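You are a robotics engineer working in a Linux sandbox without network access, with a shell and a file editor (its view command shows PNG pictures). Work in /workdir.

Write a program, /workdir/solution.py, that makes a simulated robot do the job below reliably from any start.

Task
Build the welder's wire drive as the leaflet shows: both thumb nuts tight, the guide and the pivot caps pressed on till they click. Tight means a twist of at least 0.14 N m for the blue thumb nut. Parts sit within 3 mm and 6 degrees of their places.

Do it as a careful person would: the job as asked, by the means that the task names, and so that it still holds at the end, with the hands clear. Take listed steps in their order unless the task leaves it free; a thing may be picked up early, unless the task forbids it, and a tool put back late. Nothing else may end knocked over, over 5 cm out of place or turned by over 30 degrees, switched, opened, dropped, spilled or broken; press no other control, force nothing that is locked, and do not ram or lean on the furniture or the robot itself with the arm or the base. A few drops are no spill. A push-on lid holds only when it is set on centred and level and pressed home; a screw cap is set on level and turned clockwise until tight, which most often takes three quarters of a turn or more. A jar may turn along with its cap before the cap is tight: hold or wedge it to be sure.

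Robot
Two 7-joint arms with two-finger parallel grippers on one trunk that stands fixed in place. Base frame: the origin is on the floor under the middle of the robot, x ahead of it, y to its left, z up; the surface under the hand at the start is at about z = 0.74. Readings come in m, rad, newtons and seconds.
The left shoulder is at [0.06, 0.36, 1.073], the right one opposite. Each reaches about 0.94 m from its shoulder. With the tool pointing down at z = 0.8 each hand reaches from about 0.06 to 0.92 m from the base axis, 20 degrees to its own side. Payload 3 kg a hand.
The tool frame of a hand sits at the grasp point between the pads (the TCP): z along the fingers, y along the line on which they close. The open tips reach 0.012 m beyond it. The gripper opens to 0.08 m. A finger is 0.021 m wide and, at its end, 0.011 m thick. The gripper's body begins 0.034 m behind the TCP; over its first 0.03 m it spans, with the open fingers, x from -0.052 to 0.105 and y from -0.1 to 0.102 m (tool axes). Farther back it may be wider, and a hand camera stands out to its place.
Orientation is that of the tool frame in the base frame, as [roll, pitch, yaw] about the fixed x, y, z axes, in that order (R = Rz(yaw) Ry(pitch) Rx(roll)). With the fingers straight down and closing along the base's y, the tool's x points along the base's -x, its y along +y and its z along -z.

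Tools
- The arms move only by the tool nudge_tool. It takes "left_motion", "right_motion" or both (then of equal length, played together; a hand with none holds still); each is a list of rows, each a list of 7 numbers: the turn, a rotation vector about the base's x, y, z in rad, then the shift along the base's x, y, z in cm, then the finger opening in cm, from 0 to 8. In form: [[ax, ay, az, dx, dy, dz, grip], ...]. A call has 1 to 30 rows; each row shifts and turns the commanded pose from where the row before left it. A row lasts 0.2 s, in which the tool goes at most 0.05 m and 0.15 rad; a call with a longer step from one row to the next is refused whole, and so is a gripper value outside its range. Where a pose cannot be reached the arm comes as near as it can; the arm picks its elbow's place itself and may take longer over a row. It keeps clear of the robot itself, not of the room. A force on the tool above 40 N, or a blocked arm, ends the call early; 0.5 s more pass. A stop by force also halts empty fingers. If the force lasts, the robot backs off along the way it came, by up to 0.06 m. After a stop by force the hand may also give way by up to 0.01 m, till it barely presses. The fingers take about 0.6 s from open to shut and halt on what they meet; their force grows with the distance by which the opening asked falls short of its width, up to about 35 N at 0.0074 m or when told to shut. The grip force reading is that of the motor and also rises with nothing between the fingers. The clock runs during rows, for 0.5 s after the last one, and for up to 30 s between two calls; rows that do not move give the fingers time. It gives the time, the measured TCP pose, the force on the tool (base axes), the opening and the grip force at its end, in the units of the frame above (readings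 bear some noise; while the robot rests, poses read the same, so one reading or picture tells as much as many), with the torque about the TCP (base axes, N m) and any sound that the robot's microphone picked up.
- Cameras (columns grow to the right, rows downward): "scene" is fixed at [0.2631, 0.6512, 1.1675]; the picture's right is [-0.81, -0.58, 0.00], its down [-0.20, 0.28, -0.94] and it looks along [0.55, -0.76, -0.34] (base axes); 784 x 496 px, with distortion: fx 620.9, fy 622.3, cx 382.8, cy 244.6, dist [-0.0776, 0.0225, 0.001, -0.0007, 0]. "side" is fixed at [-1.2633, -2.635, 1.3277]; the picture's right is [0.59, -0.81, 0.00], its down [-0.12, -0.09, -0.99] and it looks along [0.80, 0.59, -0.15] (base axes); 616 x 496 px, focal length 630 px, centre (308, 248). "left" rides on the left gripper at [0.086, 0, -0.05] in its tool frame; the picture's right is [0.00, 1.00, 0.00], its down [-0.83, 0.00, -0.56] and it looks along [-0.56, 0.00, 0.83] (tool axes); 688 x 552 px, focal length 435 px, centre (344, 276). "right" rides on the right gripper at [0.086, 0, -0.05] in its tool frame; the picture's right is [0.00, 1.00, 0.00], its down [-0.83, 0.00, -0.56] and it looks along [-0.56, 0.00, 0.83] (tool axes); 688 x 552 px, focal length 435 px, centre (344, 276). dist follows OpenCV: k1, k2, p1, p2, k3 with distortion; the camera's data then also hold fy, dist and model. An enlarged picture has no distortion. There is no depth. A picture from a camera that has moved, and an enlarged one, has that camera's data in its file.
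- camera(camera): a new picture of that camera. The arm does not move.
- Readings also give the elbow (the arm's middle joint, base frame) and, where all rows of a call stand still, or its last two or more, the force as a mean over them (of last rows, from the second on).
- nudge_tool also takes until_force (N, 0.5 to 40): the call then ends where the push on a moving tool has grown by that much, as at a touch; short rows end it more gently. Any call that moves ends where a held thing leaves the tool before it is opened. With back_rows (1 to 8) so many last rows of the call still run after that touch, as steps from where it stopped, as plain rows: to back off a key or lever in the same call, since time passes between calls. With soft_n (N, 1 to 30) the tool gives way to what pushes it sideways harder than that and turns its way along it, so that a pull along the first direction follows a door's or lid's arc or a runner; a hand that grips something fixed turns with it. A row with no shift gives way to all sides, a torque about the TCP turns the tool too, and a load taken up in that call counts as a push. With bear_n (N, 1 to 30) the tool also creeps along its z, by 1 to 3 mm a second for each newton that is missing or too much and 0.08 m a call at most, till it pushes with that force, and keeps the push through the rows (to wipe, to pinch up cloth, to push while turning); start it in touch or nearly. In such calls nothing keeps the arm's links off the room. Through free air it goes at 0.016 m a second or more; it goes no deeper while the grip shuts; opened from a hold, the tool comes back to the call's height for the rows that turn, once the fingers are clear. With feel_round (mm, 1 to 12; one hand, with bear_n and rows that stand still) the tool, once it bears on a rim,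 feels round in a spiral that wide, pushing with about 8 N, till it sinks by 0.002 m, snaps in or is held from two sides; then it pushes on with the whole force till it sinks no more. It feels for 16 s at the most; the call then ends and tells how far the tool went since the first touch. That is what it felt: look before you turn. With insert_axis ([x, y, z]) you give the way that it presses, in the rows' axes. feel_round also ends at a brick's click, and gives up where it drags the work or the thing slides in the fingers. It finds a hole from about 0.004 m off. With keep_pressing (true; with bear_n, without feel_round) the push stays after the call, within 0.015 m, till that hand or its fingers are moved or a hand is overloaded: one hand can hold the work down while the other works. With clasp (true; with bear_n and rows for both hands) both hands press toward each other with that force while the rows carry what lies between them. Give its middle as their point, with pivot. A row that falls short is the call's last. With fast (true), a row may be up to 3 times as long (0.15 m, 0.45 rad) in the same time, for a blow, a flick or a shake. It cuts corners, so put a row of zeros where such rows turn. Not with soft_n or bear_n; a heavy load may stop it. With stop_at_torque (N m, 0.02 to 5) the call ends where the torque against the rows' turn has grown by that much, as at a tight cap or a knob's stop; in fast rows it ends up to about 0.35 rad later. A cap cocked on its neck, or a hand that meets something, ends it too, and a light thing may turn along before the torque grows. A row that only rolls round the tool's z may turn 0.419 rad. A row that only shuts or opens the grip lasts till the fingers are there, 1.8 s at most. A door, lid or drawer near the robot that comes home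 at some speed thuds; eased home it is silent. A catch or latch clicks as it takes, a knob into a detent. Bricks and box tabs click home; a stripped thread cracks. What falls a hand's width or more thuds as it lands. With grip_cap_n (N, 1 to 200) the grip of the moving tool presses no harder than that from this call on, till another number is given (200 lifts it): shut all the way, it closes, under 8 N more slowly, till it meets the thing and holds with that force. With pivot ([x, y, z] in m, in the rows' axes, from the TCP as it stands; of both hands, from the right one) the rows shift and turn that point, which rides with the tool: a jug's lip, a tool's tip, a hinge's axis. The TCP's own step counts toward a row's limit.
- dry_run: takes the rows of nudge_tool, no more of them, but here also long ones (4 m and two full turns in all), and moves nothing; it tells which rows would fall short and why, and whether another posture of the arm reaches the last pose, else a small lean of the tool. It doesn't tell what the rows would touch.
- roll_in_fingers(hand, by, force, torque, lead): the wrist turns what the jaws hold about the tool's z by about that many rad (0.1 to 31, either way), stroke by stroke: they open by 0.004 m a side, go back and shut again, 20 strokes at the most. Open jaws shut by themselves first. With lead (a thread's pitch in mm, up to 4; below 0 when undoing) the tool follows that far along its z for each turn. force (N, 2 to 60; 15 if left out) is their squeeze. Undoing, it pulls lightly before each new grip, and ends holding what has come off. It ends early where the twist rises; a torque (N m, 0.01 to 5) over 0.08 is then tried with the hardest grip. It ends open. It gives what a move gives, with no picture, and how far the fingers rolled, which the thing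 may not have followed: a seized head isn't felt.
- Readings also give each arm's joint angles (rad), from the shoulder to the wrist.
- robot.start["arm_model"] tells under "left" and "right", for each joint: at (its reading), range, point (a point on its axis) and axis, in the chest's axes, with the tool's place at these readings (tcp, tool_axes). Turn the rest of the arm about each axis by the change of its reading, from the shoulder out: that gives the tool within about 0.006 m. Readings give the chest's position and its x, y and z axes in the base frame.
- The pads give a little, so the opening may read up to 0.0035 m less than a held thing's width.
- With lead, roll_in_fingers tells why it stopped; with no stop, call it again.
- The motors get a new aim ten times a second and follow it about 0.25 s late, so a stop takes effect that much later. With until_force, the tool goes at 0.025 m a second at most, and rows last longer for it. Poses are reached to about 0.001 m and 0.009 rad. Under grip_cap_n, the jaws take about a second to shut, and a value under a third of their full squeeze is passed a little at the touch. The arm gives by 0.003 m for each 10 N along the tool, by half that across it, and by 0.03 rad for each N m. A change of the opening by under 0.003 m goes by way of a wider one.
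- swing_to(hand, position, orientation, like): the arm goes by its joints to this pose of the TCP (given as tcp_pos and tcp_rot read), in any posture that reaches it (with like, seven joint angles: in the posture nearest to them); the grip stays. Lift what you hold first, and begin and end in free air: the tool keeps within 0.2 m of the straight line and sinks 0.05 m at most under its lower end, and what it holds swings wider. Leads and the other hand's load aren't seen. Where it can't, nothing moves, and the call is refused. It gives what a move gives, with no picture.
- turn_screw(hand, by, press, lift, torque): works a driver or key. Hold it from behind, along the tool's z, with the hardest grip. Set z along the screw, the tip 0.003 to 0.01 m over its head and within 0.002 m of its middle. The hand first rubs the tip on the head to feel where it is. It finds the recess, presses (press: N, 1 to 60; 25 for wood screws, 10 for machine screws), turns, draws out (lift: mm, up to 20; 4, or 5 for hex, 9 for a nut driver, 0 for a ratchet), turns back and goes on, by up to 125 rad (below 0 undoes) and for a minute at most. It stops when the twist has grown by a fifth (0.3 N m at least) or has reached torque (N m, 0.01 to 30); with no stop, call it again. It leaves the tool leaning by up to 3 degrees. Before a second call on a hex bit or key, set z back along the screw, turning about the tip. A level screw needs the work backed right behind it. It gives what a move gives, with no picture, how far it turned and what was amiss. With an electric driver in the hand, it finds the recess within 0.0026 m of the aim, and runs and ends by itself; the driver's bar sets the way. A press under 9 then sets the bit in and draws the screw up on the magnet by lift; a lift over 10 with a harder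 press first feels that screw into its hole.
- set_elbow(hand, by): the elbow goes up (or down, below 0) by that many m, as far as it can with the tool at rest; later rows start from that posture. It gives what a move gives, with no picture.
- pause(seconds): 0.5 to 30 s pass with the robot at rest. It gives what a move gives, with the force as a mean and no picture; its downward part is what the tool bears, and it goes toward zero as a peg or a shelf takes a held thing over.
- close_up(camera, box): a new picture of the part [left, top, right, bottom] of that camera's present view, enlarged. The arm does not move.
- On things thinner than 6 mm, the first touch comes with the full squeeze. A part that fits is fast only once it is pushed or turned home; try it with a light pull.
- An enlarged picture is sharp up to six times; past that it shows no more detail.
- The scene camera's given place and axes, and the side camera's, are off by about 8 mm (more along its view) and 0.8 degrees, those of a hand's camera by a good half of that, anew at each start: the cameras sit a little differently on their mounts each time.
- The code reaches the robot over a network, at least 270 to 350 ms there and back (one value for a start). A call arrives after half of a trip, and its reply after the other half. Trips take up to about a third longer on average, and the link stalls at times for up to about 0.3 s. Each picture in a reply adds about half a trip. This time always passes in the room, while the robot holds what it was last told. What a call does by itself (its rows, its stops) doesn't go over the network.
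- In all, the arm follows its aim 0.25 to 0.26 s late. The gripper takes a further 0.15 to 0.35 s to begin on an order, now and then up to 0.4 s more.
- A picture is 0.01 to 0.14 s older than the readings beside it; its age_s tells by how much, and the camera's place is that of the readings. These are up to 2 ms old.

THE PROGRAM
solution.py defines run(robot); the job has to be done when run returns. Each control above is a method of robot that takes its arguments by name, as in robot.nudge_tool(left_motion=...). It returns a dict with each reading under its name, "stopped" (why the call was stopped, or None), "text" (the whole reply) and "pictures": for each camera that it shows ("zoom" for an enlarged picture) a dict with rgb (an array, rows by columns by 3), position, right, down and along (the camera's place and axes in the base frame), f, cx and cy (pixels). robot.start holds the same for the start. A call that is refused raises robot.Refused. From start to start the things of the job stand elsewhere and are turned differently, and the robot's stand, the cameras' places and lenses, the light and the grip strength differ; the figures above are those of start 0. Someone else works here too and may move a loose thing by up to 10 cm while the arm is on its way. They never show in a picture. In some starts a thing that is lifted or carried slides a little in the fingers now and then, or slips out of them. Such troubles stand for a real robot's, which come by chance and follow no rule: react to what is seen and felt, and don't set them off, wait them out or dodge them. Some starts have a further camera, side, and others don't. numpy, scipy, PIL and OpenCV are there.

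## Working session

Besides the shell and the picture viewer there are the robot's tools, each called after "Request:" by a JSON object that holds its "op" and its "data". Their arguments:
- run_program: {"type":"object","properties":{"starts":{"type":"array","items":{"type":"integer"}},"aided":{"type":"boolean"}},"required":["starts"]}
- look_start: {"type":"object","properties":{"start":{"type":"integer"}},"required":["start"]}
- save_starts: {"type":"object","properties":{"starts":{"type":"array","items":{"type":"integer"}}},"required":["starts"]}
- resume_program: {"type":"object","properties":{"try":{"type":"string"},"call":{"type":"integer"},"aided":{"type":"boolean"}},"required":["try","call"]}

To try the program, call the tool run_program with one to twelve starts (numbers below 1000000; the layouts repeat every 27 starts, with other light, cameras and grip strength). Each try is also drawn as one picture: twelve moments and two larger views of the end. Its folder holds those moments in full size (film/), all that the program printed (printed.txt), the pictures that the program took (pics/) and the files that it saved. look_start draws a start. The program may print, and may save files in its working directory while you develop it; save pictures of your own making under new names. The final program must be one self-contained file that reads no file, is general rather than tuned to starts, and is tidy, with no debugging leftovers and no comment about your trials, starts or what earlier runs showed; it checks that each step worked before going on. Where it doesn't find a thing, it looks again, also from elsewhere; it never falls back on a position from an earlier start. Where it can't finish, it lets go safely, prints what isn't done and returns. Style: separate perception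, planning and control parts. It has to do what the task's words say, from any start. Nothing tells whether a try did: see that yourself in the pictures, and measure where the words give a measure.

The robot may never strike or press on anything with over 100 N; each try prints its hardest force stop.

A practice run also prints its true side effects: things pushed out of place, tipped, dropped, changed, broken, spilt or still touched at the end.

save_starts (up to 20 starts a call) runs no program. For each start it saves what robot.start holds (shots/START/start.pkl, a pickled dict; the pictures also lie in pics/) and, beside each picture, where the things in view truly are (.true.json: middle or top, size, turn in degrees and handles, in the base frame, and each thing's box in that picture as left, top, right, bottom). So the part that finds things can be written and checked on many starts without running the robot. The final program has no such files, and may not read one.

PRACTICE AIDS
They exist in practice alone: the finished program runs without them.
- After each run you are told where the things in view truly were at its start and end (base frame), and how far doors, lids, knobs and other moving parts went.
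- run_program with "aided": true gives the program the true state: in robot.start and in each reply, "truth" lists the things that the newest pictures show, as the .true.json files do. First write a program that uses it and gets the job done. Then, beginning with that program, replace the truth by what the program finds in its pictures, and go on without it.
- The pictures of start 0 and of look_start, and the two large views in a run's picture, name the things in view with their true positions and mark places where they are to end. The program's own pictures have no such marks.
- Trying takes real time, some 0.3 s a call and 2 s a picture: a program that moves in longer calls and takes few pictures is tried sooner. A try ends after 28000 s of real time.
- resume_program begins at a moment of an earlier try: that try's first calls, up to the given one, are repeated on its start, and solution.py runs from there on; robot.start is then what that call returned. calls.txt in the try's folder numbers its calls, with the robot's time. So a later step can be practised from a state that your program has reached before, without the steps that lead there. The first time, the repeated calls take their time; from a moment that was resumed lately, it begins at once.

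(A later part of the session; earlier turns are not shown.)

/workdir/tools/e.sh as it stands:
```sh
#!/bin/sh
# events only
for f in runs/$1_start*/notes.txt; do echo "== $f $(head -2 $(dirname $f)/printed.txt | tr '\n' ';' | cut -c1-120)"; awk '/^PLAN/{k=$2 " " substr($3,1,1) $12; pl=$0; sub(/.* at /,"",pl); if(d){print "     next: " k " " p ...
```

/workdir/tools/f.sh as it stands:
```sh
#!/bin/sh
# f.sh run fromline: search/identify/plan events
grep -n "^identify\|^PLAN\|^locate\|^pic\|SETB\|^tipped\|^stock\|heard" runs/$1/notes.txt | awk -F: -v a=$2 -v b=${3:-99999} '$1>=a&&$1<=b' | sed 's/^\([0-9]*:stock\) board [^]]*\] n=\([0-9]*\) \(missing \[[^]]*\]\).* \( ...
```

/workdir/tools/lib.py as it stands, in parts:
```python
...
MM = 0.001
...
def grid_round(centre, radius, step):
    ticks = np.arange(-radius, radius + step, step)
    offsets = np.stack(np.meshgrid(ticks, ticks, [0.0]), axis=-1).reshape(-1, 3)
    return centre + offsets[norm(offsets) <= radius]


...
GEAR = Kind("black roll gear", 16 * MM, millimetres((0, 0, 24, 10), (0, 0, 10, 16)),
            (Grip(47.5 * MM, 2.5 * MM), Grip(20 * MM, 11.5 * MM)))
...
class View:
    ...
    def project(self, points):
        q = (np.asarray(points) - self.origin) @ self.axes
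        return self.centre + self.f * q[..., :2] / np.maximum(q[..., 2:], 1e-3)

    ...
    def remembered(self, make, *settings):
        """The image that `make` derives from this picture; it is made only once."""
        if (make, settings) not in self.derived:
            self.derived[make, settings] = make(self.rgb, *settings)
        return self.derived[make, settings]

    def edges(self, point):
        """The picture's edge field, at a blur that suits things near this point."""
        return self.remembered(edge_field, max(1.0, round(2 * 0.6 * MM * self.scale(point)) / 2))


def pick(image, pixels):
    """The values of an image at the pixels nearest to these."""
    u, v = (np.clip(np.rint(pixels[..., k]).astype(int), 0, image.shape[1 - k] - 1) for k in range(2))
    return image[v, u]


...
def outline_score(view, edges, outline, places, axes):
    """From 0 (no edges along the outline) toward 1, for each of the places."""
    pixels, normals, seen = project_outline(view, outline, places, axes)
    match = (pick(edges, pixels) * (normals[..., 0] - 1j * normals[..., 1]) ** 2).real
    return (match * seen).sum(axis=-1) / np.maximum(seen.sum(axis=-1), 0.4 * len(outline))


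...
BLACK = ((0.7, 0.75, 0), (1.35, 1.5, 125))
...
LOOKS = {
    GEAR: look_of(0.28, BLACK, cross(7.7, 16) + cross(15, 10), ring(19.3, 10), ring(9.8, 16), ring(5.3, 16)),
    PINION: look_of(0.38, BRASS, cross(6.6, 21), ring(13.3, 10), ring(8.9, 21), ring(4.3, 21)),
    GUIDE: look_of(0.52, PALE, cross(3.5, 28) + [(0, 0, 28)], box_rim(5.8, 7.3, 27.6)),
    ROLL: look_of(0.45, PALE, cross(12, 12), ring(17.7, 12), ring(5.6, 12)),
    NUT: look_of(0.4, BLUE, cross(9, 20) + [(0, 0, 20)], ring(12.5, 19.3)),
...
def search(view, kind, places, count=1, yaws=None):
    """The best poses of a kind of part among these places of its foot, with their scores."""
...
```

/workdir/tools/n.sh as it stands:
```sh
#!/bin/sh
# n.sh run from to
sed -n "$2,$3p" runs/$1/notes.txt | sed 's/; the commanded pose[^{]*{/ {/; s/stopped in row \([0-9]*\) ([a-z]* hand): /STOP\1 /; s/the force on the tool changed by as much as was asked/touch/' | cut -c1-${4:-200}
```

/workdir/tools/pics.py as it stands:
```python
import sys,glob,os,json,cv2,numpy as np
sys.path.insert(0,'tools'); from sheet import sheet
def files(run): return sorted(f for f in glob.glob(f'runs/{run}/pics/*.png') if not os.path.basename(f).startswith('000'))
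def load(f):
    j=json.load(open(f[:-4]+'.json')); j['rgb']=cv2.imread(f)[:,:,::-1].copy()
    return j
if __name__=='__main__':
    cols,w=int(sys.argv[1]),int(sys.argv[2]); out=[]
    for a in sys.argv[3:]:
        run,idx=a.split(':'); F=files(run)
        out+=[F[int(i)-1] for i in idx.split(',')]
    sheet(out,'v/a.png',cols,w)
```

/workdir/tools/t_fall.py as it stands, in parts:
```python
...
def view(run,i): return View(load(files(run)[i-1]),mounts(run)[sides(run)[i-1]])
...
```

```bash
cd /workdir && sh tools/n.sh 022_start253 470 530 250 | grep -v "^identify\|^stock"| head -24; echo; grep -n -A9 "^PLAN guide" runs/022_start216/notes.txt | grep -v "identify\|stock" | sed -n 22,42p | cut -c1-230; echo; sh tools/f.sh 022_start244 143 | head -40 | cut -c1-200;  grep -A12 "^PLAN.*gearF8" runs/022_start244/notes.txt | cut -c1-200 | head -14
```

```text
PLAN guide left cost 2.1 w15 askew 0 seat True lean 4 yaw 17->29 at [718. 181. 769.] to [762. 329. 792.]  
play l t383.3 p[718.5 180.8 882.9] y16 F[-1.1, 0.4, 0.3] M[0.0, -0.01, 0.03] o23.8 g0.0  {} [ 0.37 -0.44  0.75]
pic 78 left
locate guide 0.83 [0. 0. 0.]
play l t385.6 p[718.1 180.7 799. ] y17 F[-1.0, -1.9, 1.5] M[0.2, -0.01, 0.04] o23.8 g0.0 stops so far: 1, the hardest at 40 N STOP6 the force on the tool passed its limit at 40 N (the readings are from after the stop) {} [ 0.04 -0.5   8.16]
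SETBACK the left hand was stopped on its way: STOP6 the force on the tool passed its limit at 40 N (the readings are from after the stop); the commanded pose is now the measured one
PLAN guide left cost 2.3 w15 askew 0 seat True lean 4 yaw 17->29 at [718. 181. 769.] to [762. 329. 792.]  
play l t388.1 p[717.6 181.5 883.2] y16 F[-0.3, 0.7, -0.1] M[0.01, 0.04, -0.01] o23.8 g0.0 stops so far: 1, the hardest at 40 N {} [-0.46  0.3   1.07]
pic 79 left
locate guide 0.84 [0. 0. 0.]
play l t390.4 p[718.4 180.8 799.9] y17 F[-0.4, 0.0, 0.3] M[0.04, 0.02, 0.0] o23.8 g0.1 stops so far: 2, the hardest at 40 N STOP6 the force on the tool passed its limit at 40 N (the readings are from after the stop) {} [ 0.19 -0.42  9.04]
SETBACK the left hand was stopped on its way: STOP6 the force on the tool passed its limit at 40 N (the readings are from after the stop); the commanded pose is now the measured one
PLAN guide left cost 2.4 w15 askew 0 seat True lean 4 yaw 17->29 at [718. 181. 769.] to [762. 329. 792.]  
play l t392.9 p[718.5 181.8 882.8] y17 F[0.3, 0.6, 0.4] M[-0.01, 0.01, 0.02] o23.8 g0.1 stops so far: 2, the hardest at 40 N {} [0.29 0.58 0.64]
pic 80 left
locate guide 0.83 [0. 0. 0.]
play l t395.2 p[717.  181.4 799.2] y17 F[-0.3, 0.3, 1.7] M[0.17, -0.01, 0.03] o23.8 g0.0 stops so far: 3, the hardest at 40 N STOP6 the force on the tool passed its limit at 40 N (the readings are from after the stop) {} [-1.22  0.24  8.28]
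SETBACK the left hand was stopped on its way: STOP6 the force on the tool passed its limit at 40 N (the readings are from after the stop); the commanded pose is now the measured one
PLAN guide left cost 2.4 w15 askew 0 seat True lean 4 yaw 17->29 at [718. 181. 769.] to [762. 329. 792.]  
play l t397.7 p[719.2 183.1 883.3] y17 F[-0.6, -1.1, -0.2] M[0.03, -0.02, -0.04] o23.8 g0.0 stops so far: 3, the hardest at 40 N {} [0.98 1.94 1.09]
pic 81 left
locate guide 0.83 [0. 0. 0.]
play l t400.0 p[720.5 180.4 799.7] y17 F[-0.1, -0.6, 1.1] M[0.0, -0.01, -0.02] o23.8 g0.1 stops so far: 4, the hardest at 40 N STOP6 the force on the tool passed its limit at 40 N (the readings are from after the stop) {} [ 2.32 -0.72  8.78]
SETBACK the left hand was stopped on its way: STOP6 the force on the tool passed its limit at 40 N (the readings are from after the stop); the commanded pose is now the measured one

--
349:PLAN guide left cost 0.1 w15 askew 0 seat True lean 0 yaw 30->15 at [738.  -4. 789.] to [765. 174. 793.]  
350-play r t316.4 p[ 480.6 -411.4  983.5] y-0 F[-0.5, -0.1, 0.3] M[0.02, 0.01, 0.0] o23.7 g0.0  {} [ 0.63 -1.38  0.46]
351-play l t320.4 p[737.8  -4.  881.7] y30 F[-0.1, -0.4, 0.1] M[0.01, 0.01, 0.0] o23.9 g0.0  {} [-0.05  0.16 -0.84]
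352-pic 61 left
353-locate guide 0.83 [ 0.8 -0.8  0. ]
354-play l t322.9 p[741.8  -4.2 811.8] y30 F[0.0, 1.1, 0.4] M[0.05, 0.0, 0.03] o23.9 g0.2  {} [2.61 0.28 1.18]
355-pic 62 left
356-locate guide 0.76 [0. 0. 0.]
357-play l t325.4 p[738.6  -5.3 790.4] y30 F[0.5, 0.7, 0.4] M[-0.03, 0.02, -0.02] o23.9 g0.0  {'until_force': 5} [-0.52 -0.77  1.78]
358-play l t326.8 p[738.6  -5.2 790.5] y30 F[-0.8, -0.7, -0.2] M[-0.02, 0.0, 0.01] o13.6 g42.8  {} [-0.37 -0.44  1.35]
--
390:PLAN guide left cost 3.4 w15 askew 0 seat False lean 12 yaw 25->0 at [778.  60. 771.] to [738.  -4. 761.]  
391-play l t352.8 p[778.8  60.9 884.7] y25 F[0.0, 0.5, -1.1] M[-0.03, 0.01, -0.01] o23.7 g0.1  {} [0.44 0.73 2.07]
392-pic 68 left
393-locate guide 0.81 [0. 0. 0.]
394-play l t355.4 p[777.2  62.8 794. ] y24 F[0.1, 1.1, -0.6] M[-0.02, 0.0, -0.03] o23.7 g0.2  {} [-1.54  2.79  1.54]
395-pic 69 left
396-locate guide 0.50 [0. 0. 0.]
397-play l t357.6 p[777.9  60.9 785.6] y24 F[-1.0, -0.2, 0.7] M[-0.02, 0.01, 0.0] o23.7 g0.0 stopped in row 4 (left hand): the force on the tool changed by as much as was asked; the commanded pose now lies on the row's line, as fa
398-SETBACK the fingers met something beside the white wire guide

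144:SETBACK let fall
p14 p15 p16 p17 gearF7 0.40 0.46 [703.76 85.79 740.13] 86.22
gearF7 0.52 0.35 [704.56 82.59 740.13] 97.71
gearF7 0.52 0.47 [704.56 82.59 740.13] 97.71
gearF7 0.49 0.47 [702.96 80.99 740.13] 86.22
gearF8 0.30 0.51 [705.36 82.59 740.13] 120.71
gearF8 0.54 0.44 [702.16 81.79 740.13] 80.47
gearF8 0.54 0.60 [702.16 81.79 740.13] 80.47
gearF8 0.63 0.45 [702.96 81.79 740.13] 86.22
gearF8 0.63 0.56 [702.96 81.79 740.13] 86.22
gearF9 0.44 0.44 [703.76 81.79 740.13] 91.96
183:stock 12 missing [] last gearF8[703. 82. 740.]
184:PLAN gear left cost 4.4 w48 askew 0 seat False lean -20 yaw -94->-120 at [703. 83. 761.] to [732. 18. 760.] gearF8 
p18 (gearF8 0.58) 190:SETBACK the fingers met something beside the fallen black roll gear
p19 p20 p21 p22 gearF7 0.41 0.49 [704.8 85.77 740.13] 91.97
gearF7 0.51 0.29 [705.6 83.37 740.13] 120.70
gearF7 0.51 0.46 [705.6 83.37 740.13] 120.70
gearF7 0.51 0.24 [703.2 80.97 740.13] 86.22
gearF7 0.51 0.45 [703.2 80.97 740.13] 86.22
gearF8 0.31 0.53 [705.6 83.37 740.13] 120.71
gearF8 0.56 0.50 [703.2 81.77 740.13] 91.97
gearF8 0.56 0.62 [703.2 81.77 740.13] 91.97
gearF8 0.61 0.44 [704. 81.77 740.13] 97.72
gearF8 0.61 0.53 [704. 81.77 740.13] 97.72
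gearF9 0.45 0.44 [703.2 81.77 740.13] 86.22
gearF10 0.39 0.38 [706.4 80.97 740.13] 109.23
231:stock 12 missing [] last gearF8[703. 82. 740.]
232:PLAN gear left cost 1.1 w48 askew 0 seat True lean 4 yaw -80->-100 at [620. 32. 775.] to [682. 188. 786.] 
p23 (gear 0.67) p24 (gear 0.64) p25 p26 p27 p28 p29 p30 265:PLAN gear None
PLAN gear left cost 4.4 w48 askew 0 seat False lean -20 yaw -94->-120 at [703.  83. 761.] to [732.  18. 760.] gearF8 
play l t103.8 p[703.2  84.5 882.5] y-94 F[-0.6, 0.9, 0.0] M[0.02, -0.03, -0.03] o56.5 g0.1  {} [0.04 1.37 0.34]
pic 18 left
locate gearF8 0.58 [0. 0. 0.]
play l t106.3 p[704.8  83.7 794. ] y-92 F[-0.5, -0.2, 0.2] M[0.01, 0.03, -0.03] o56.5 g0.1  {} [1.62 0.56 1.02]
play l t108.9 p[703.1  83.  762.3] y-92 F[-0.3, 0.2, 0.3] M[-0.02, -0.06, 0.03] o56.5 g0.1 stopped in row 7 (left hand): the force on the tool changed by as much as was asked; the commanded pose now l
SETBACK the fingers met something beside the fallen black roll gear
play l t113.3 p[643.5 108.1 913.3] y-23 F[-0.3, 0.4, 0.2] M[0.01, -0.01, -0.03] o56.5 g0.1  {} [ 0.85 -0.94  0.3 ]
pic 19 left
play l t118.3 p[690.3  65.  881.2] y47 F[-0.5, -0.2, -0.8] M[-0.01, -0.01, -0.03] o56.5 g0.1  {} [-0.06 -0.27 -0.97]
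pic 20 left
play l t122.0 p[685.1  93.  881.5] y-23 F[0.4, -0.6, 0.8] M[0.03, 0.01, 0.01] o56.5 g0.0  {} [-0.3  -1.38 -0.66]
pic 21 left
```

```bash
cd /workdir && sh tools/f.sh 022_start252 142 | grep -v "^[a-z]*F\?[0-9]* 0" | sed 's/\(p[0-9]* \)\(p[0-9]* \)*\(p[0-9]* \)/\1.. \3/' | cut -c1-150 | head -50
```

```text
143:SETBACK let fall
p14 .. p20 164:stock 11 missing ['gear'] last pinion[609. 5. 760.]
p21 .. p24 gear 0.53 0.46 [717.68 177.96 739.95] 0.00
192:stock 12 missing [] last gear[718. 178. 740.]
193:PLAN gear left cost 0.8 w48 askew 0 seat True lean 4 yaw 70->90 at [600. 93. 775.] to [612. 307. 786.] 
p25 (gear 0.61) p26 (gear 0.61) p27 .. p32 226:PLAN gear left cost 1.8 w48 askew 0 seat True lean 4 yaw -200->-60 at [718. 178. 755.] to [624. 248. 78
p33 (gear 0.63) p34 (gear 0.27) 233:SETBACK the black roll gear isn't where it was
p35 .. p38 254:stock 10 missing ['gear'] last cap[744. -80. 760.]
p39 .. p42 gear 0.51 0.40 [717.91 178.16 739.95] 0.00
285:stock 11 missing [] last gear[718. 178. 740.]
286:PLAN gear left cost 1.8 w48 askew 0 seat True lean 4 yaw -200->-60 at [719. 178. 755.] to [624. 248. 786.] 
p43 (gear 0.64) p44 (gear 0.26) 293:SETBACK the black roll gear isn't where it was
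p45 .. p48 309:stock 10 missing ['gear'] last cap[744. -80. 760.]
p49 .. p52 gear 0.57 0.40 [718.08 177.56 739.95] 0.00
337:stock 11 missing [] last gear[718. 178. 740.]
338:PLAN gear left cost 1.7 w48 askew 0 seat True lean 4 yaw -200->-60 at [719. 178. 755.] to [624. 248. 786.] 
p53 (gear 0.62) p54 (gear 0.26) 345:SETBACK the black roll gear isn't where it was
p55 .. p58 362:stock 10 missing ['gear'] last cap[744. -80. 760.]
p59 .. p62 gear 0.54 0.41 [718.72 177.44 739.95] 0.00
390:stock 11 missing [] last gear[719. 178. 740.]
391:PLAN gear left cost 1.7 w48 askew 0 seat True lean 4 yaw -200->-60 at [719. 178. 755.] to [624. 248. 786.] 
p63 (gear 0.26) 395:SETBACK the black roll gear isn't where it was
p64 .. p67 412:stock 10 missing ['gear'] last cap[714. -22. 760.]
p68 .. p71 gear 0.56 0.43 [718.15 177.41 739.95] 0.00
442:stock 11 missing [] last gear[718. 178. 740.]
443:PLAN gear left cost 1.7 w48 askew 0 seat True lean 4 yaw -200->-60 at [719. 178. 755.] to [624. 248. 786.] 
p72 (gear 0.65) p73 (gear 0.26) 450:SETBACK the black roll gear isn't where it was
p74 .. p80 gear 0.57 0.41 [718.41 177.83 739.95] 0.00
489:stock 11 missing [] last gear[718. 178. 740.]
490:PLAN gear left cost 1.7 w48 askew 0 seat True lean 4 yaw -200->-60 at [719. 178. 755.] to [624. 248. 786.] 
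p81 (gear 0.50) p82 (gear 0.58) p83 502:SETBACK let fall
p84 .. p93 pinion 0.39 0.38 [758.78 -99.78 759.95] 0.00
545:stock 10 missing ['gear'] last pinion[756. -96. 760.]
p94 549:stock 10 missing ['gear'] last pinion[756. -96. 760.]
p95 .. p98 pinion 0.66 0.73 [607.86 3.31 759.95] 0.00
p99 .. p101 629:stock 10 missing ['gear'] last pinion[608. 4. 760.]
p102 633:stock 10 missing ['gear'] last pinion[608. 4. 760.]
p103 .. p106 650:stock 10 missing ['gear'] last cap[710. -23. 760.]
p107 .. p110 674:stock 10 missing ['gear'] last cap[710. -23. 760.]
p111 .. p114 pinionF13 0.40 0.36 [765.61 -96.2 739.95] 166.14
p115 .. p120 724:stock 10 missing ['gear'] last cap[710. -23. 760.]
p121 .. p127 pinion 0.38 0.43 [ 757.44 -102.19 759.95] 0.00
p128 .. p133 arm 0.79 0.77 [802.07 -89.94 759.95] 96.22
799:stock 10 missing ['gear'] last pinion[ 757. -102. 760.]
p134 .. p137 arm 0.79 0.79 [802.08 -89.3 759.95] 96.22
820:stock 10 missing ['gear'] last pinion[ 757. -102. 760.]
p138 .. p141 pinion 0.72 0.74 [607.3 3.76 759.95] 0.00
864:stock 10 missing ['gear'] last cap[755. -99. 760.]
p142 .. p145 877:stock 10 missing ['gear'] last cap[755. -99. 760.]
p146 .. p149 887:stock 10 missing ['gear'] last cap[755. -99. 760.]
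```

```bash
cd /workdir && ls -d runs/01[2-6]_* runs/02[01]_* | wc -l; for r in 012 013 014 015 016 020 021; do sh tools/e.sh $r 2>/dev/null | awk '/^==/{n=$2} /DROP|left the fingers|turned in the/{sub(/runs\//,"",n); sub(/\/notes.txt/,"",n); print n, $0}'; done | cut -c1-150; python3 tools/pics.py 4 390 022_start252:33,34,84,85,99,102,107,116
```

```text
52
013_start126 == runs/013_start126/notes.txt Stopped: the silver feed roll has turned in the fingers;Not done: silver feed roll at (30, -8) mm on the p
013_start126  roll l12: SETBACK the silver feed roll has turned in the fingers line 324
013_start126  roll l0: SETBACK the silver feed roll has turned in the fingers line 358
013_start9  DROP gear l4 [700. 83. 775.] to [610. 308. 786.] stop p[577. 300.2 933.1] line 150
013_start9  DROP gear l4 [597. 92. 775.] to [610. 308. 786.] stop p[597.4 92.9 874. ] line 244
013_start9  DROP gear l4 [598. 91. 775.] to [608. 308. 786.] stop p[597.3 91.1 874.4] line 332
015_start142  DROP roll l4 [ 604. -229. 775.] to [777. 197. 802.] stop p[ 637.1 -140.6 882.7] line 269
015_start143  DROP arm l0 [ 632. -132. 785.] to [711. 119. 803.] stop p[ 637.1 -112.6 883.5] line 619
015_start145  DROP guide l8 [ 733. -100. 789.] to [764. 329. 792.] stop p[760. 262. 882.3] line 237
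015_start145  DROP roll r0 [ 687. -160. 774.] to [673. -97. 760.] stop p[671.1 -96.5 810.7] line 338
015_start145  DROP cap r-20 [ 872. -127. 778.] to [671. -96. 760.] stop p[ 835.2 -121.3 882.5] line 724
015_start147  DROP roll l0 [ 670. -132. 774.] to [689. 248. 802.] stop p[ 668.4 -130.2 875.5] line 289
015_start147  DROP arm l0 [ 609. -101. 784.] to [743. 255. 802.] stop p[637.2 -25.5 881.9] line 585
015_start149  guide l0: SETBACK the white wire guide has turned in the fingers line 315
015_start149  DROP arm l0 [651. -61. 785.] to [717. 377. 803.] stop p[665.9 22.5 883.3] line 655
015_start151  DROP arm l0 [702. -53. 783.] to [815. 362. 801.] stop p[719.1 22.1 880.4] line 618
016_start143  DROP arm l0 [ 632. -134. 785.] to [710. 119. 803.] stop p[673.4 9.8 820.3] line 611
016_start145  DROP pinion l0 [665. -95. 784.] to [744. 367. 786.] stop p[662.6 94. 794.5] line 205
016_start145  DROP roll r0 [ 804. -148. 774.] to [673. -97. 760.] stop p[ 743.3 -120.9 788.3] line 356
016_start145  DROP roll l0 [672. -98. 774.] to [730. 331. 802.] stop p[666.1 23.7 784.9] line 393
016_start151  DROP pinion l0 [664. -84. 784.] to [851. 273. 785.] stop p[731.7 77.8 793.7] line 233
020_start212  DROP pinion l0 [627. -29. 785.] to [663. 335. 786.] stop p[709.9 57.6 793.3] line 227
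021_start253  DROP gear l0 [654. 9. 775.] to [779. 361. 786.] stop p[699. 134.1 786.7] line 172
```

View /workdir/v/a.png

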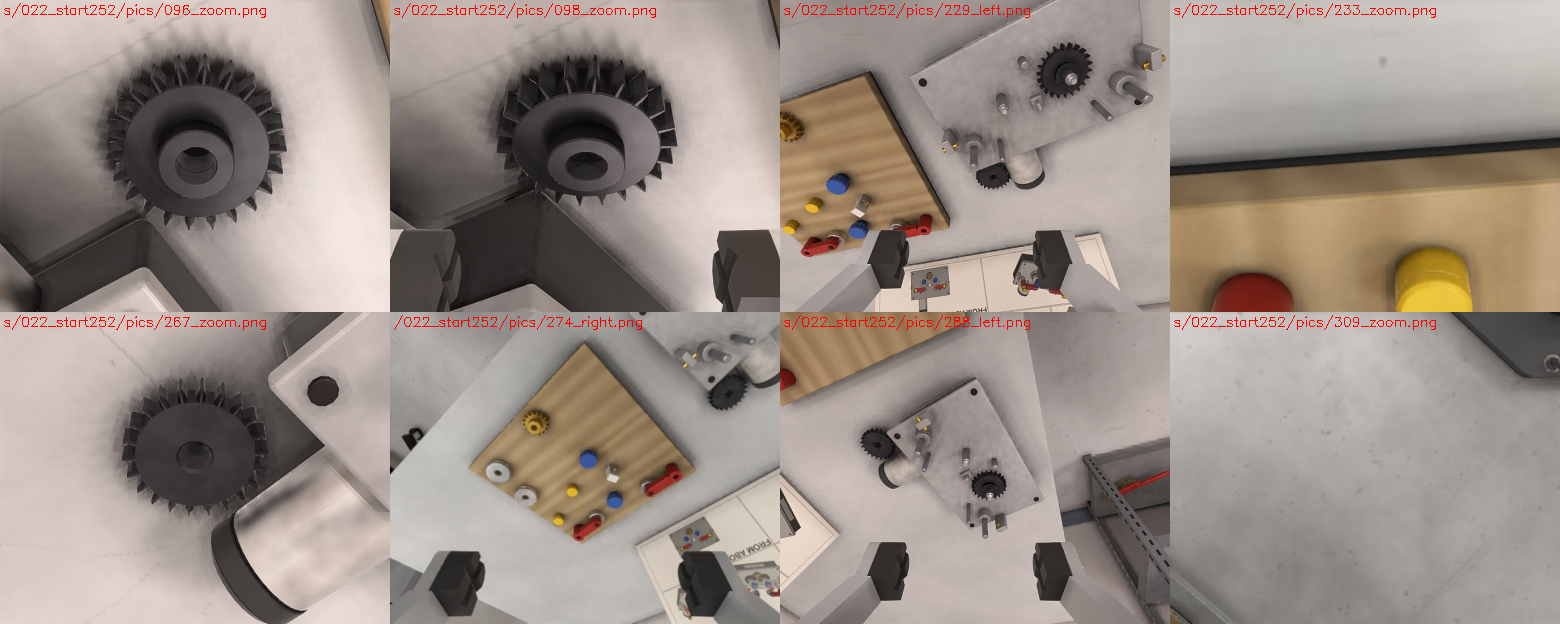

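```bash
cd /workdir && sed -n 226,233p runs/022_start252/notes.txt | cut -c1-150; cd tools && python3 - <<E
from t_fall import *
run='022_start252'; out=[]
for i in (33,34):
    v=view(run,i); p=np.array([0.718,0.178,0.74])
    r=search(v,GEAR,grid_round(p,0.012,0.8*MM),3); print([(np.round(q.pos*1000,1),s) for q,s in r], outline_score(v,v.edges(p),LOOKS[GEAR].outline,grid_round(p,0.003,0.8*MM),np.eye(3)).max())
    px=v.project(p+LOOKS[GEAR].face); print(pick(v.rgb,px).tolist(), pick(v.remembered(colour_mask,BLACK),px))
E
```

```text
PLAN gear left cost 1.8 w48 askew 0 seat True lean 4 yaw -200->-60 at [718. 178. 755.] to [624. 248. 786.]  
play l t171.2 p[717.3 178.8 882.1] y-200 F[-0.8, -1.2, -0.1] M[0.02, -0.02, 0.01] o56.9 g0.1  {} [-1.16  0.89  0.16]
pic 33 left
locate gear 0.63 [0. 0. 0.]
play l t173.6 p[717.8 177.6 790.5] y-200 F[0.0, -0.8, 0.4] M[-0.02, -0.03, 0.02] o56.9 g0.1  {} [-0.48 -0.19 -0.19]
pic 34 left
locate gear 0.27 [10.4 -3.2  0. ]
SETBACK the black roll gear isn't where it was
[(array([718., 178., 740.]), np.float64(0.6169376254702779))] 0.6154313317345961
[[87, 80, 83], [93, 87, 88], [71, 67, 67], [96, 90, 93], [63, 58, 61], [79, 74, 76], [48, 44, 46], [104, 96, 101]] [1 1 1 1 1 1 1 1]
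[(array([728.4, 174.8, 740. ]), np.float64(0.2681954070227672)), (array([712.4, 182. , 740. ]), np.float64(0.07057720106167957))] 0.6600963251393946
[[87, 81, 83], [84, 78, 79], [62, 58, 57], [110, 102, 103], [56, 53, 54], [96, 89, 91], [34, 31, 32], [138, 129, 130]] [1 1 1 1 1 1 1 0]
```

```bash
cd /workdir; wc -l src/*.py tools/dev.py tools/drops.py; cat src/a_model.py
```

```text
  384 src/a_model.py
  507 src/b_perception.py
  292 src/c_plan.py
  166 src/d_control.py
  538 src/e_job.py
   38 tools/dev.py
   24 tools/drops.py
 1949 total
"""Builds the welder's wire drive with a two-armed robot.

The file has five parts: the model (sizes of the robot and of the parts), perception,
planning, control, and the job that ties them together. Lengths are in metres.
"""
import re
from contextlib import suppress
from dataclasses import dataclass, field, replace
from itertools import chain, combinations, permutations, product

import cv2
import numpy as np
from scipy.ndimage import gaussian_filter1d, map_coordinates, maximum_filter1d
from scipy.optimize import least_squares
from scipy.spatial.transform import Rotation

# ======================================================================================
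# Model
# ======================================================================================

MM = 0.001
DEG = np.pi / 180
UP, LEVEL = np.array([0.0, 0.0, 1.0]), np.array([1.0, 1.0, 0.0])

# The robot. Tool axes: z along the fingers, y along the closing line, x toward the camera.
SHOULDER = {"left": np.array([0.06, 0.36, 1.073]), "right": np.array([0.06, -0.36, 1.073])}
YAW_RANGE = {"left": (-3.648, 2.077), "right": (-2.077, 3.648)}  # from the arm's bearing
ARM_LENGTH, WRIST_OFFSET, WRIST_TO_TCP = 0.719, 0.088, 0.207
TOOL_DOWN = np.diag([-1.0, 1.0, -1.0])
CAMERA_AT = np.array([0.086, 0.0, -0.0504])
CAMERA_ALONG = np.array([-0.5623, 0.0, 0.827])
TIP = 12 * MM
FINGER_HALF_WIDTH = 10.5 * MM
FULL_OPEN = 80 * MM
JAW_PLAY = 4.5 * MM
TURN_STEP, ROLL_STEP = 0.135, 0.3  # per row: any turn, and a turn about the fingers

TABLE_Z = 0.74
BOARD_HEIGHT, BOARD_HALF = 20 * MM, 125 * MM
PLATE_HEIGHT, PLATE_HALF = 46 * MM, np.array([102, 66]) * MM

# The plate's frame: origin in the middle of its top face, x along its length, y to the motor.
SCREWS = np.array([[-90, -54, 1], [90, -54, 1], [90, 54, 1], [-90, 54, 1]]) * MM
SCREW_RADIUS = 3.5 * MM
THREAD_PITCH = 1 * MM


def rot_z(angle):
    c, s = np.cos(angle), np.sin(angle)
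    return np.array([[c, -s, 0.0], [s, c, 0.0], [0.0, 0.0, 1.0]])


def rot_y(angle):
    c, s = np.cos(angle), np.sin(angle)
    return np.array([[c, 0.0, s], [0.0, 1.0, 0.0], [-s, 0.0, c]])


def wrap(angle, period=2 * np.pi):
    return (angle + period / 2) % period - period / 2


def norm(vector):
    return np.linalg.norm(vector, axis=-1)


def grid_round(centre, radius, step):
    ticks = np.arange(-radius, radius + step, step)
    offsets = np.stack(np.meshgrid(ticks, ticks, [0.0]), axis=-1).reshape(-1, 3)
    return centre + offsets[norm(offsets) <= radius]


def millimetres(*rows):
    return tuple(tuple(value * MM for value in row) for row in rows)


@dataclass
class Pose:
    """Place and turn about the vertical of a thing that stands upright."""
    pos: np.ndarray
    yaw: float = 0.0

    def place(self, local):
        return self.pos + np.asarray(local) @ rot_z(self.yaw).T

    def local(self, points):
        return (np.asarray(points) - self.pos) @ rot_z(self.yaw)

    def raised(self, height):
        return replace(self, pos=self.pos + height * UP)


@dataclass
class ToolPose(Pose):
    """Pose of a hand. At yaw 0 its camera is on the robot's side; a positive lean
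    swings the fingertips away from the camera, about the closing line."""
    lean: float = 0.0

    @property
    def axes(self):
        return rot_z(self.yaw) @ rot_y(-self.lean) @ TOOL_DOWN

    def shifted(self, shift):
        return replace(self, pos=self.pos + shift)

    def at_least(self, z):
        return self.raised(max(0.0, z - self.pos[2]))

    def blend(self, other, share):
        return ToolPose(self.pos + share * (other.pos - self.pos),
                        self.yaw + share * (other.yaw - self.yaw),
                        self.lean + share * (other.lean - self.lean))


@dataclass(frozen=True)
class Grip:
    """A way to hold a part: the jaws' width, the height of the fingertips over its foot,
    the middle between the pads on its x axis, and the closing line's angle to its y axis
    (None: any). Jaws on `flat` faces square the part up, so they may come down `askew`."""
    width: float
    tips: float
    offset: float = 0.0
    angle: float | None = None
    flat: bool = False
    askew: float = 0.0

    @property
    def opening(self):
        span = (self.width + 2 * FINGER_HALF_WIDTH * abs(np.sin(self.askew))) / np.cos(self.askew)
        return min(span + 2 * JAW_PLAY, FULL_OPEN)


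@dataclass(frozen=True, eq=False)
class Fall:
    """How a part of some kind lies when it has fallen over: its axes and its foot in a level
    frame whose x axis points to the side that has to go up, by `turn_up`, to tip it back."""
    kind: "Kind"
    axes: np.ndarray
    foot: np.ndarray
    turn_up: float


@dataclass(frozen=True, eq=False)
class Kind:
    """A kind of part. Its frame has the origin at the foot of its bore. `bulk` lists upright
    cylinders (x, y, radius, top) that cover it; `period` is the turn after which it looks
    the same (0: it is round). Each way of lying after a `fall` counts as a kind of its own."""
    name: str
    height: float
    bulk: tuple
    grips: tuple
    period: float = 0.0
    fall: Fall | None = None

    @property
    def standing(self):
        return self.fall.kind if self.fall else self

    @property
    def middle(self):
        """Its middle, on its foot."""
        x, y, radius, _ = np.array(self.bulk).T
        return np.array([(x - radius).min() + (x + radius).max(), (y - radius).min() + (y + radius).max(), 0]) / 2

    @property
    def radius(self):
        bulk = np.array(self.bulk)
        return (norm(bulk[:, :2] - self.middle[:2]) + bulk[:, 2]).max()


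GEAR = Kind("black roll gear", 16 * MM, millimetres((0, 0, 24, 10), (0, 0, 10, 16)),
            (Grip(47.5 * MM, 2.5 * MM), Grip(20 * MM, 11.5 * MM)))
PINION = Kind("brass pinion", 21 * MM, millimetres((0, 0, 18, 10), (0, 0, 9, 21)), (Grip(18 * MM, 12.5 * MM),))
GUIDE = Kind("white wire guide", 28 * MM, millimetres((0, 0, 10.5, 28)),
             (Grip(15 * MM, 16 * MM, 0, 0.0, True), Grip(12 * MM, 21.5 * MM, 0, 90 * DEG, True)), np.pi)
ROLL = Kind("silver feed roll", 12 * MM, millimetres((0, 0, 18, 12)), (Grip(36 * MM, 2 * MM),))
NUT = Kind("blue thumb nut", 20 * MM, millimetres((0, 0, 13, 20)), (Grip(26 * MM, 12 * MM),))
ARM = Kind("red pressure arm", 24 * MM,
           millimetres((0, 0, 10, 24), (15, 0, 9, 24), (25, 0, 9, 24), (35, 0, 9, 24), (45, 0, 8, 26), (45, 0, 13, 12)),
           (Grip(20 * MM, 12 * MM, 0, 0.0), Grip(63 * MM, 13.5 * MM, 21.5 * MM, 90 * DEG),
            *(Grip(15 * MM, 13.5 * MM, 33 * MM, 0.0, True, askew * DEG) for askew in (0, -15, 15, -30, 30))), 2 * np.pi)
CAP = Kind("yellow pivot cap", 14 * MM, millimetres((0, 0, 9, 14)), (Grip(18 * MM, 3 * MM),))
SNAPPING = (GUIDE, CAP)
FASTENED = (*SNAPPING, NUT)


def fallen_kind(kind, turns, foot, turn_up, *grips):
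    """From the turns about z, y and x and the turn back in degrees, and the foot's place in mm."""
    fall = Fall(kind, Rotation.from_euler("zyx", turns, degrees=True).as_matrix(), np.array(foot) * MM, turn_up * DEG)
    balls = [(fall.foot + fall.axes @ [x, y, z], radius) for x, y, radius, top in kind.bulk
             for z in (min(radius, top / 2), max(top - radius, top / 2))]
    bulk = tuple((x, y, radius, z + radius) for (x, y, z), radius in balls)
    return Kind(f"fallen {kind.name}", max(row[3] for row in bulk), bulk, grips, 2 * np.pi, fall)


END_TO_END = Grip(30 * MM, 3 * MM, 0.0, 90 * DEG, True)
GUIDES_ON_TUBE = (fallen_kind(GUIDE, (0, 73.5, 0), (-13.4, 0, 5.2), 66, Grip(15 * MM, 4 * MM, 11 * MM, 0.0, True), END_TO_END),
                  fallen_kind(GUIDE, (0, 112, 0), (-13, 0, 15.6), 40, Grip(15 * MM, 3 * MM, 8 * MM, 0.0, True), END_TO_END))
GUIDE_ON_SIDE = fallen_kind(GUIDE, (90, 90, 0), (-14, 0, 7.5), 76, Grip(12 * MM, 2 * MM, 18 * MM, 0.0, True), END_TO_END)
ARMS_ON_SIDE = tuple(fallen_kind(ARM, (90 * sign, tilt, slope * sign), (x, -21.5 * sign, z), turn_up,
                                 Grip(63 * MM, 2 * MM, (x + 26.5) * MM, 0.0))
                     for sign in (-1, 1) for tilt, slope, x, z, turn_up in ((90, 3.8, -18, 10, 66), (112, -2.5, -19.5, 18.4, 35)))


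def propped_disc(kind, tilt):
    """A wheel that lies with one side up on something. It falls flat when it is set down anew."""
    radius, thickness = np.array(kind.bulk[0][2:]) / MM
    sin, cos = np.sin(tilt * DEG), np.cos(tilt * DEG)
    width, tips = 2 * radius * MM, max(3, radius * sin + thickness / 2 * cos - 9) * MM
    grips = [Grip(width, tips, offset * MM, 0.0) for offset in (3, 8)] + [Grip(width, 3 * MM)] * (tilt < 30)
    return fallen_kind(kind, (0, tilt, 0), (-thickness / 2 * sin, 0, radius * sin), 0, *grips)


PROPPED = tuple(propped_disc(kind, tilt) for kind in (GEAR, PINION, ROLL) for tilt in range(17, 60, 10))
FALLEN = (*GUIDES_ON_TUBE, GUIDE_ON_SIDE, *ARMS_ON_SIDE, *PROPPED)
SHAFT_GRIP = Grip(10 * MM, 9 * MM)


@dataclass(frozen=True)
class Seat:
    """Where a part belongs in the plate's frame, and the height of the pin that it goes on."""
    kind: Kind
    x: float
    y: float
    z: float
    pin_top: float
    yaw: float = 0.0

    @property
    def pin_length(self):
        return self.pin_top - self.z

    def on(self, plate):
        return Pose(plate.place([self.x, self.y, self.z]), plate.yaw + self.yaw)

    def __str__(self):
        return f"{self.kind.name} at ({self.x / MM:.0f}, {self.y / MM:.0f}) mm on the plate"


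def seat_of(kind, x, y, z, pin_top, yaw=0.0):
    return Seat(kind, x * MM, y * MM, z * MM, pin_top * MM, yaw * DEG)


# The leaflet's steps, in their order. An arm is aimed midway between its roll and its stop pin.
SEATS = (
    seat_of(GEAR, -30, -8, 0, 34), seat_of(GEAR, 30, -8, 0, 34),
    seat_of(PINION, 0, -32, 0, 18),
    seat_of(GUIDE, 0, 11, 6, 15),
    seat_of(ROLL, -30, -8, 16, 34), seat_of(ROLL, 30, -8, 16, 34),
    seat_of(NUT, -30, -8, 28, 34), seat_of(NUT, 30, -8, 28, 34),
    seat_of(ARM, -75, 24.5, 16, 49, 0.8), seat_of(ARM, 75, 24.5, 16, 49, 179.2),
    seat_of(CAP, -75, 24.5, 40, 49), seat_of(CAP, 75, 24.5, 40, 49),
)

# What stands on the bare plate, and the plate itself with its motor, as (x, y, radius, top).
PLATE_PINS = millimetres((-30, -8, 5, 34), (30, -8, 5, 34), (0, -32, 4, 18), (-75, 24.5, 4, 49), (75, 24.5, 4, 49),
                         (-50, 36.5, 3, 38), (50, 36.5, 3, 38))
PLATE_BOSSES = millimetres((-75, 24.5, 10, 16), (75, 24.5, 10, 16))
PLATE_BULK = PLATE_PINS + PLATE_BOSSES + millimetres(
    (0, 11, 8, 15), (40, 80, 24, -4), (40, 102, 26, -4),
    *((sign * x, *rest) for sign in (-1, 1) for x, *rest in ((94, 4, 4.5, 28), (94, 12, 4.5, 28), (89, 8, 2.5, 24.5))),
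    *((x, y, 24, 0) for x in np.linspace(-85, 85, 7) for y in np.linspace(-48, 48, 4)))
BOARD_BULK = millimetres((0, 0, 120, 0), *((x, y, radius, 0) for half, count, radius in ((117.5, 20, 9), (100, 7, 22))
                                           for x, y in product(np.linspace(-half, half, count), repeat=2)
                                           if max(abs(x), abs(y)) == half))


def placed_bulk(bulk, pose):
    """Cylinders of a thing as rows of (x, y, top, radius) in the base frame."""
    bulk = np.array(bulk)
    return np.column_stack([pose.place(bulk[:, [0, 1, 3]]), bulk[:, 2]])


def gap_between(one, other):
    """The least level gap between two sets of placed cylinders."""
    return (norm(one[:, None, :2] - other[:, :2]) - one[:, None, 3] - other[:, 3]).min(initial=1.0)


@dataclass(eq=False)
class Part:
    kind: Kind
    pose: Pose

    @property
    def bulk(self):
        return placed_bulk(self.kind.bulk, self.pose)

    def is_at(self, other):
        return self.kind is other.kind and norm(self.pose.pos[:2] - other.pose.pos[:2]) < 10 * MM


@dataclass
class Hold:
    """How a part sits in a hand: its pose in the hand's level frame, and the hand's pose when it took it."""
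    kind: Kind
    grip: Grip
    within: Pose
    taken_at: ToolPose

    @classmethod
    def of(cls, part, grip, tool):
        """The hold that comes about when the jaws close on a standing part and centre it."""
        middle = tool.local(part.pose.place([grip.offset, 0, 0])) * [1, 0, 1]
        yaw = part.pose.yaw - tool.yaw
        if grip.flat:
            yaw -= wrap(yaw + grip.angle, np.pi)
        return cls(part.kind, grip, Pose(middle - grip.offset * rot_z(yaw)[:, 0], yaw), tool)

    def part_at(self, tool):
        return Pose(tool.place(self.within.pos), tool.yaw + self.within.yaw)

    def tool_at(self, pose, yaw):
        """The hand's pose that brings the part there, at a yaw near this one."""
        if self.kind.period:
            yaw += wrap(pose.yaw - self.within.yaw - yaw, self.kind.period)
        return ToolPose(pose.pos - rot_z(yaw) @ self.within.pos, yaw, self.taken_at.lean)


@dataclass
class Bench:
    """What is known of the things on the table."""
    plate: Pose
    board: Pose | None = None
    loose: list = field(default_factory=list)
    fitted: list = field(default_factory=list)

    @property
    def table_z(self):
        return self.plate.pos[2] - PLATE_HEIGHT

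    @property
    def far_edge(self):
        return self.corners()[:, 0].max()

    def corners(self):
        signs = np.array([[1, 1, 0], [1, -1, 0], [-1, -1, 0], [-1, 1, 0]])
        return np.concatenate([self.plate.place(signs * np.r_[PLATE_HALF, 0]), self.board.place(signs * BOARD_HALF)])

    def spots(self, step, margin):
        """Places on the board, on the plate and on the table between them."""
        hull = cv2.convexHull(np.float32(self.corners()[:, :2]))
        spots = grid_round(self.corners().mean(axis=0), 0.3, step)
        return self.on_surface(spots[[cv2.pointPolygonTest(hull, (x, y), True) > margin for x, y, _ in spots]])

    def to_board_edge(self, points):
        return np.abs(BOARD_HALF - np.abs(self.board.local(points)[..., :2]).max(axis=-1))

    def on_surface(self, points):
        """The points, set down on the plate, the board or the table."""
        on_plate = (np.abs(self.plate.local(points)[..., :2]) < PLATE_HALF).all(axis=-1)
        on_board = (np.abs(self.board.local(points)[..., :2]) < BOARD_HALF).all(axis=-1)
        z = np.select([on_plate, on_board], [self.plate.pos[2], self.board.pos[2]], self.table_z)
        return np.concatenate([points[..., :2], z[..., None]], axis=-1)

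    def obstacles(self, but=None):
        fitted = [placed_bulk(seat.kind.bulk, seat.on(self.plate)) for seat in self.fitted]
        loose = [part.bulk for part in self.loose if part is not but]
        return np.concatenate([placed_bulk(PLATE_BULK, self.plate), placed_bulk(BOARD_BULK, self.board), *fitted, *loose])

    def is_on_pin(self, part):
        return part.pose.pos[2] > self.plate.pos[2] + 3 * MM

    def knows(self, part):
        return any(part.is_at(known) for known in self.loose)

    def enter(self, part, unseen):
        """Lists a part. If none of its kind is missing, it takes the place of the nearest unseen one."""
        kind = part.kind.standing
        if self.knows(part):
            return
        stale = [known for known in unseen if known.kind.standing is kind and known in self.loose]
        if stale and kind not in self.missing():
            self.loose.remove(min(stale, key=lambda known: norm(known.pose.pos - part.pose.pos)))
        if kind in self.missing():
            self.loose.append(part)

    def unfitted(self):
        return [seat.kind for seat in SEATS if seat not in self.fitted]

    def missing(self):
        """The kinds of the parts that are neither fitted nor known to be somewhere."""
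        kinds = self.unfitted()
        for part in self.loose:
            kinds.remove(part.kind.standing)
        return kinds
```

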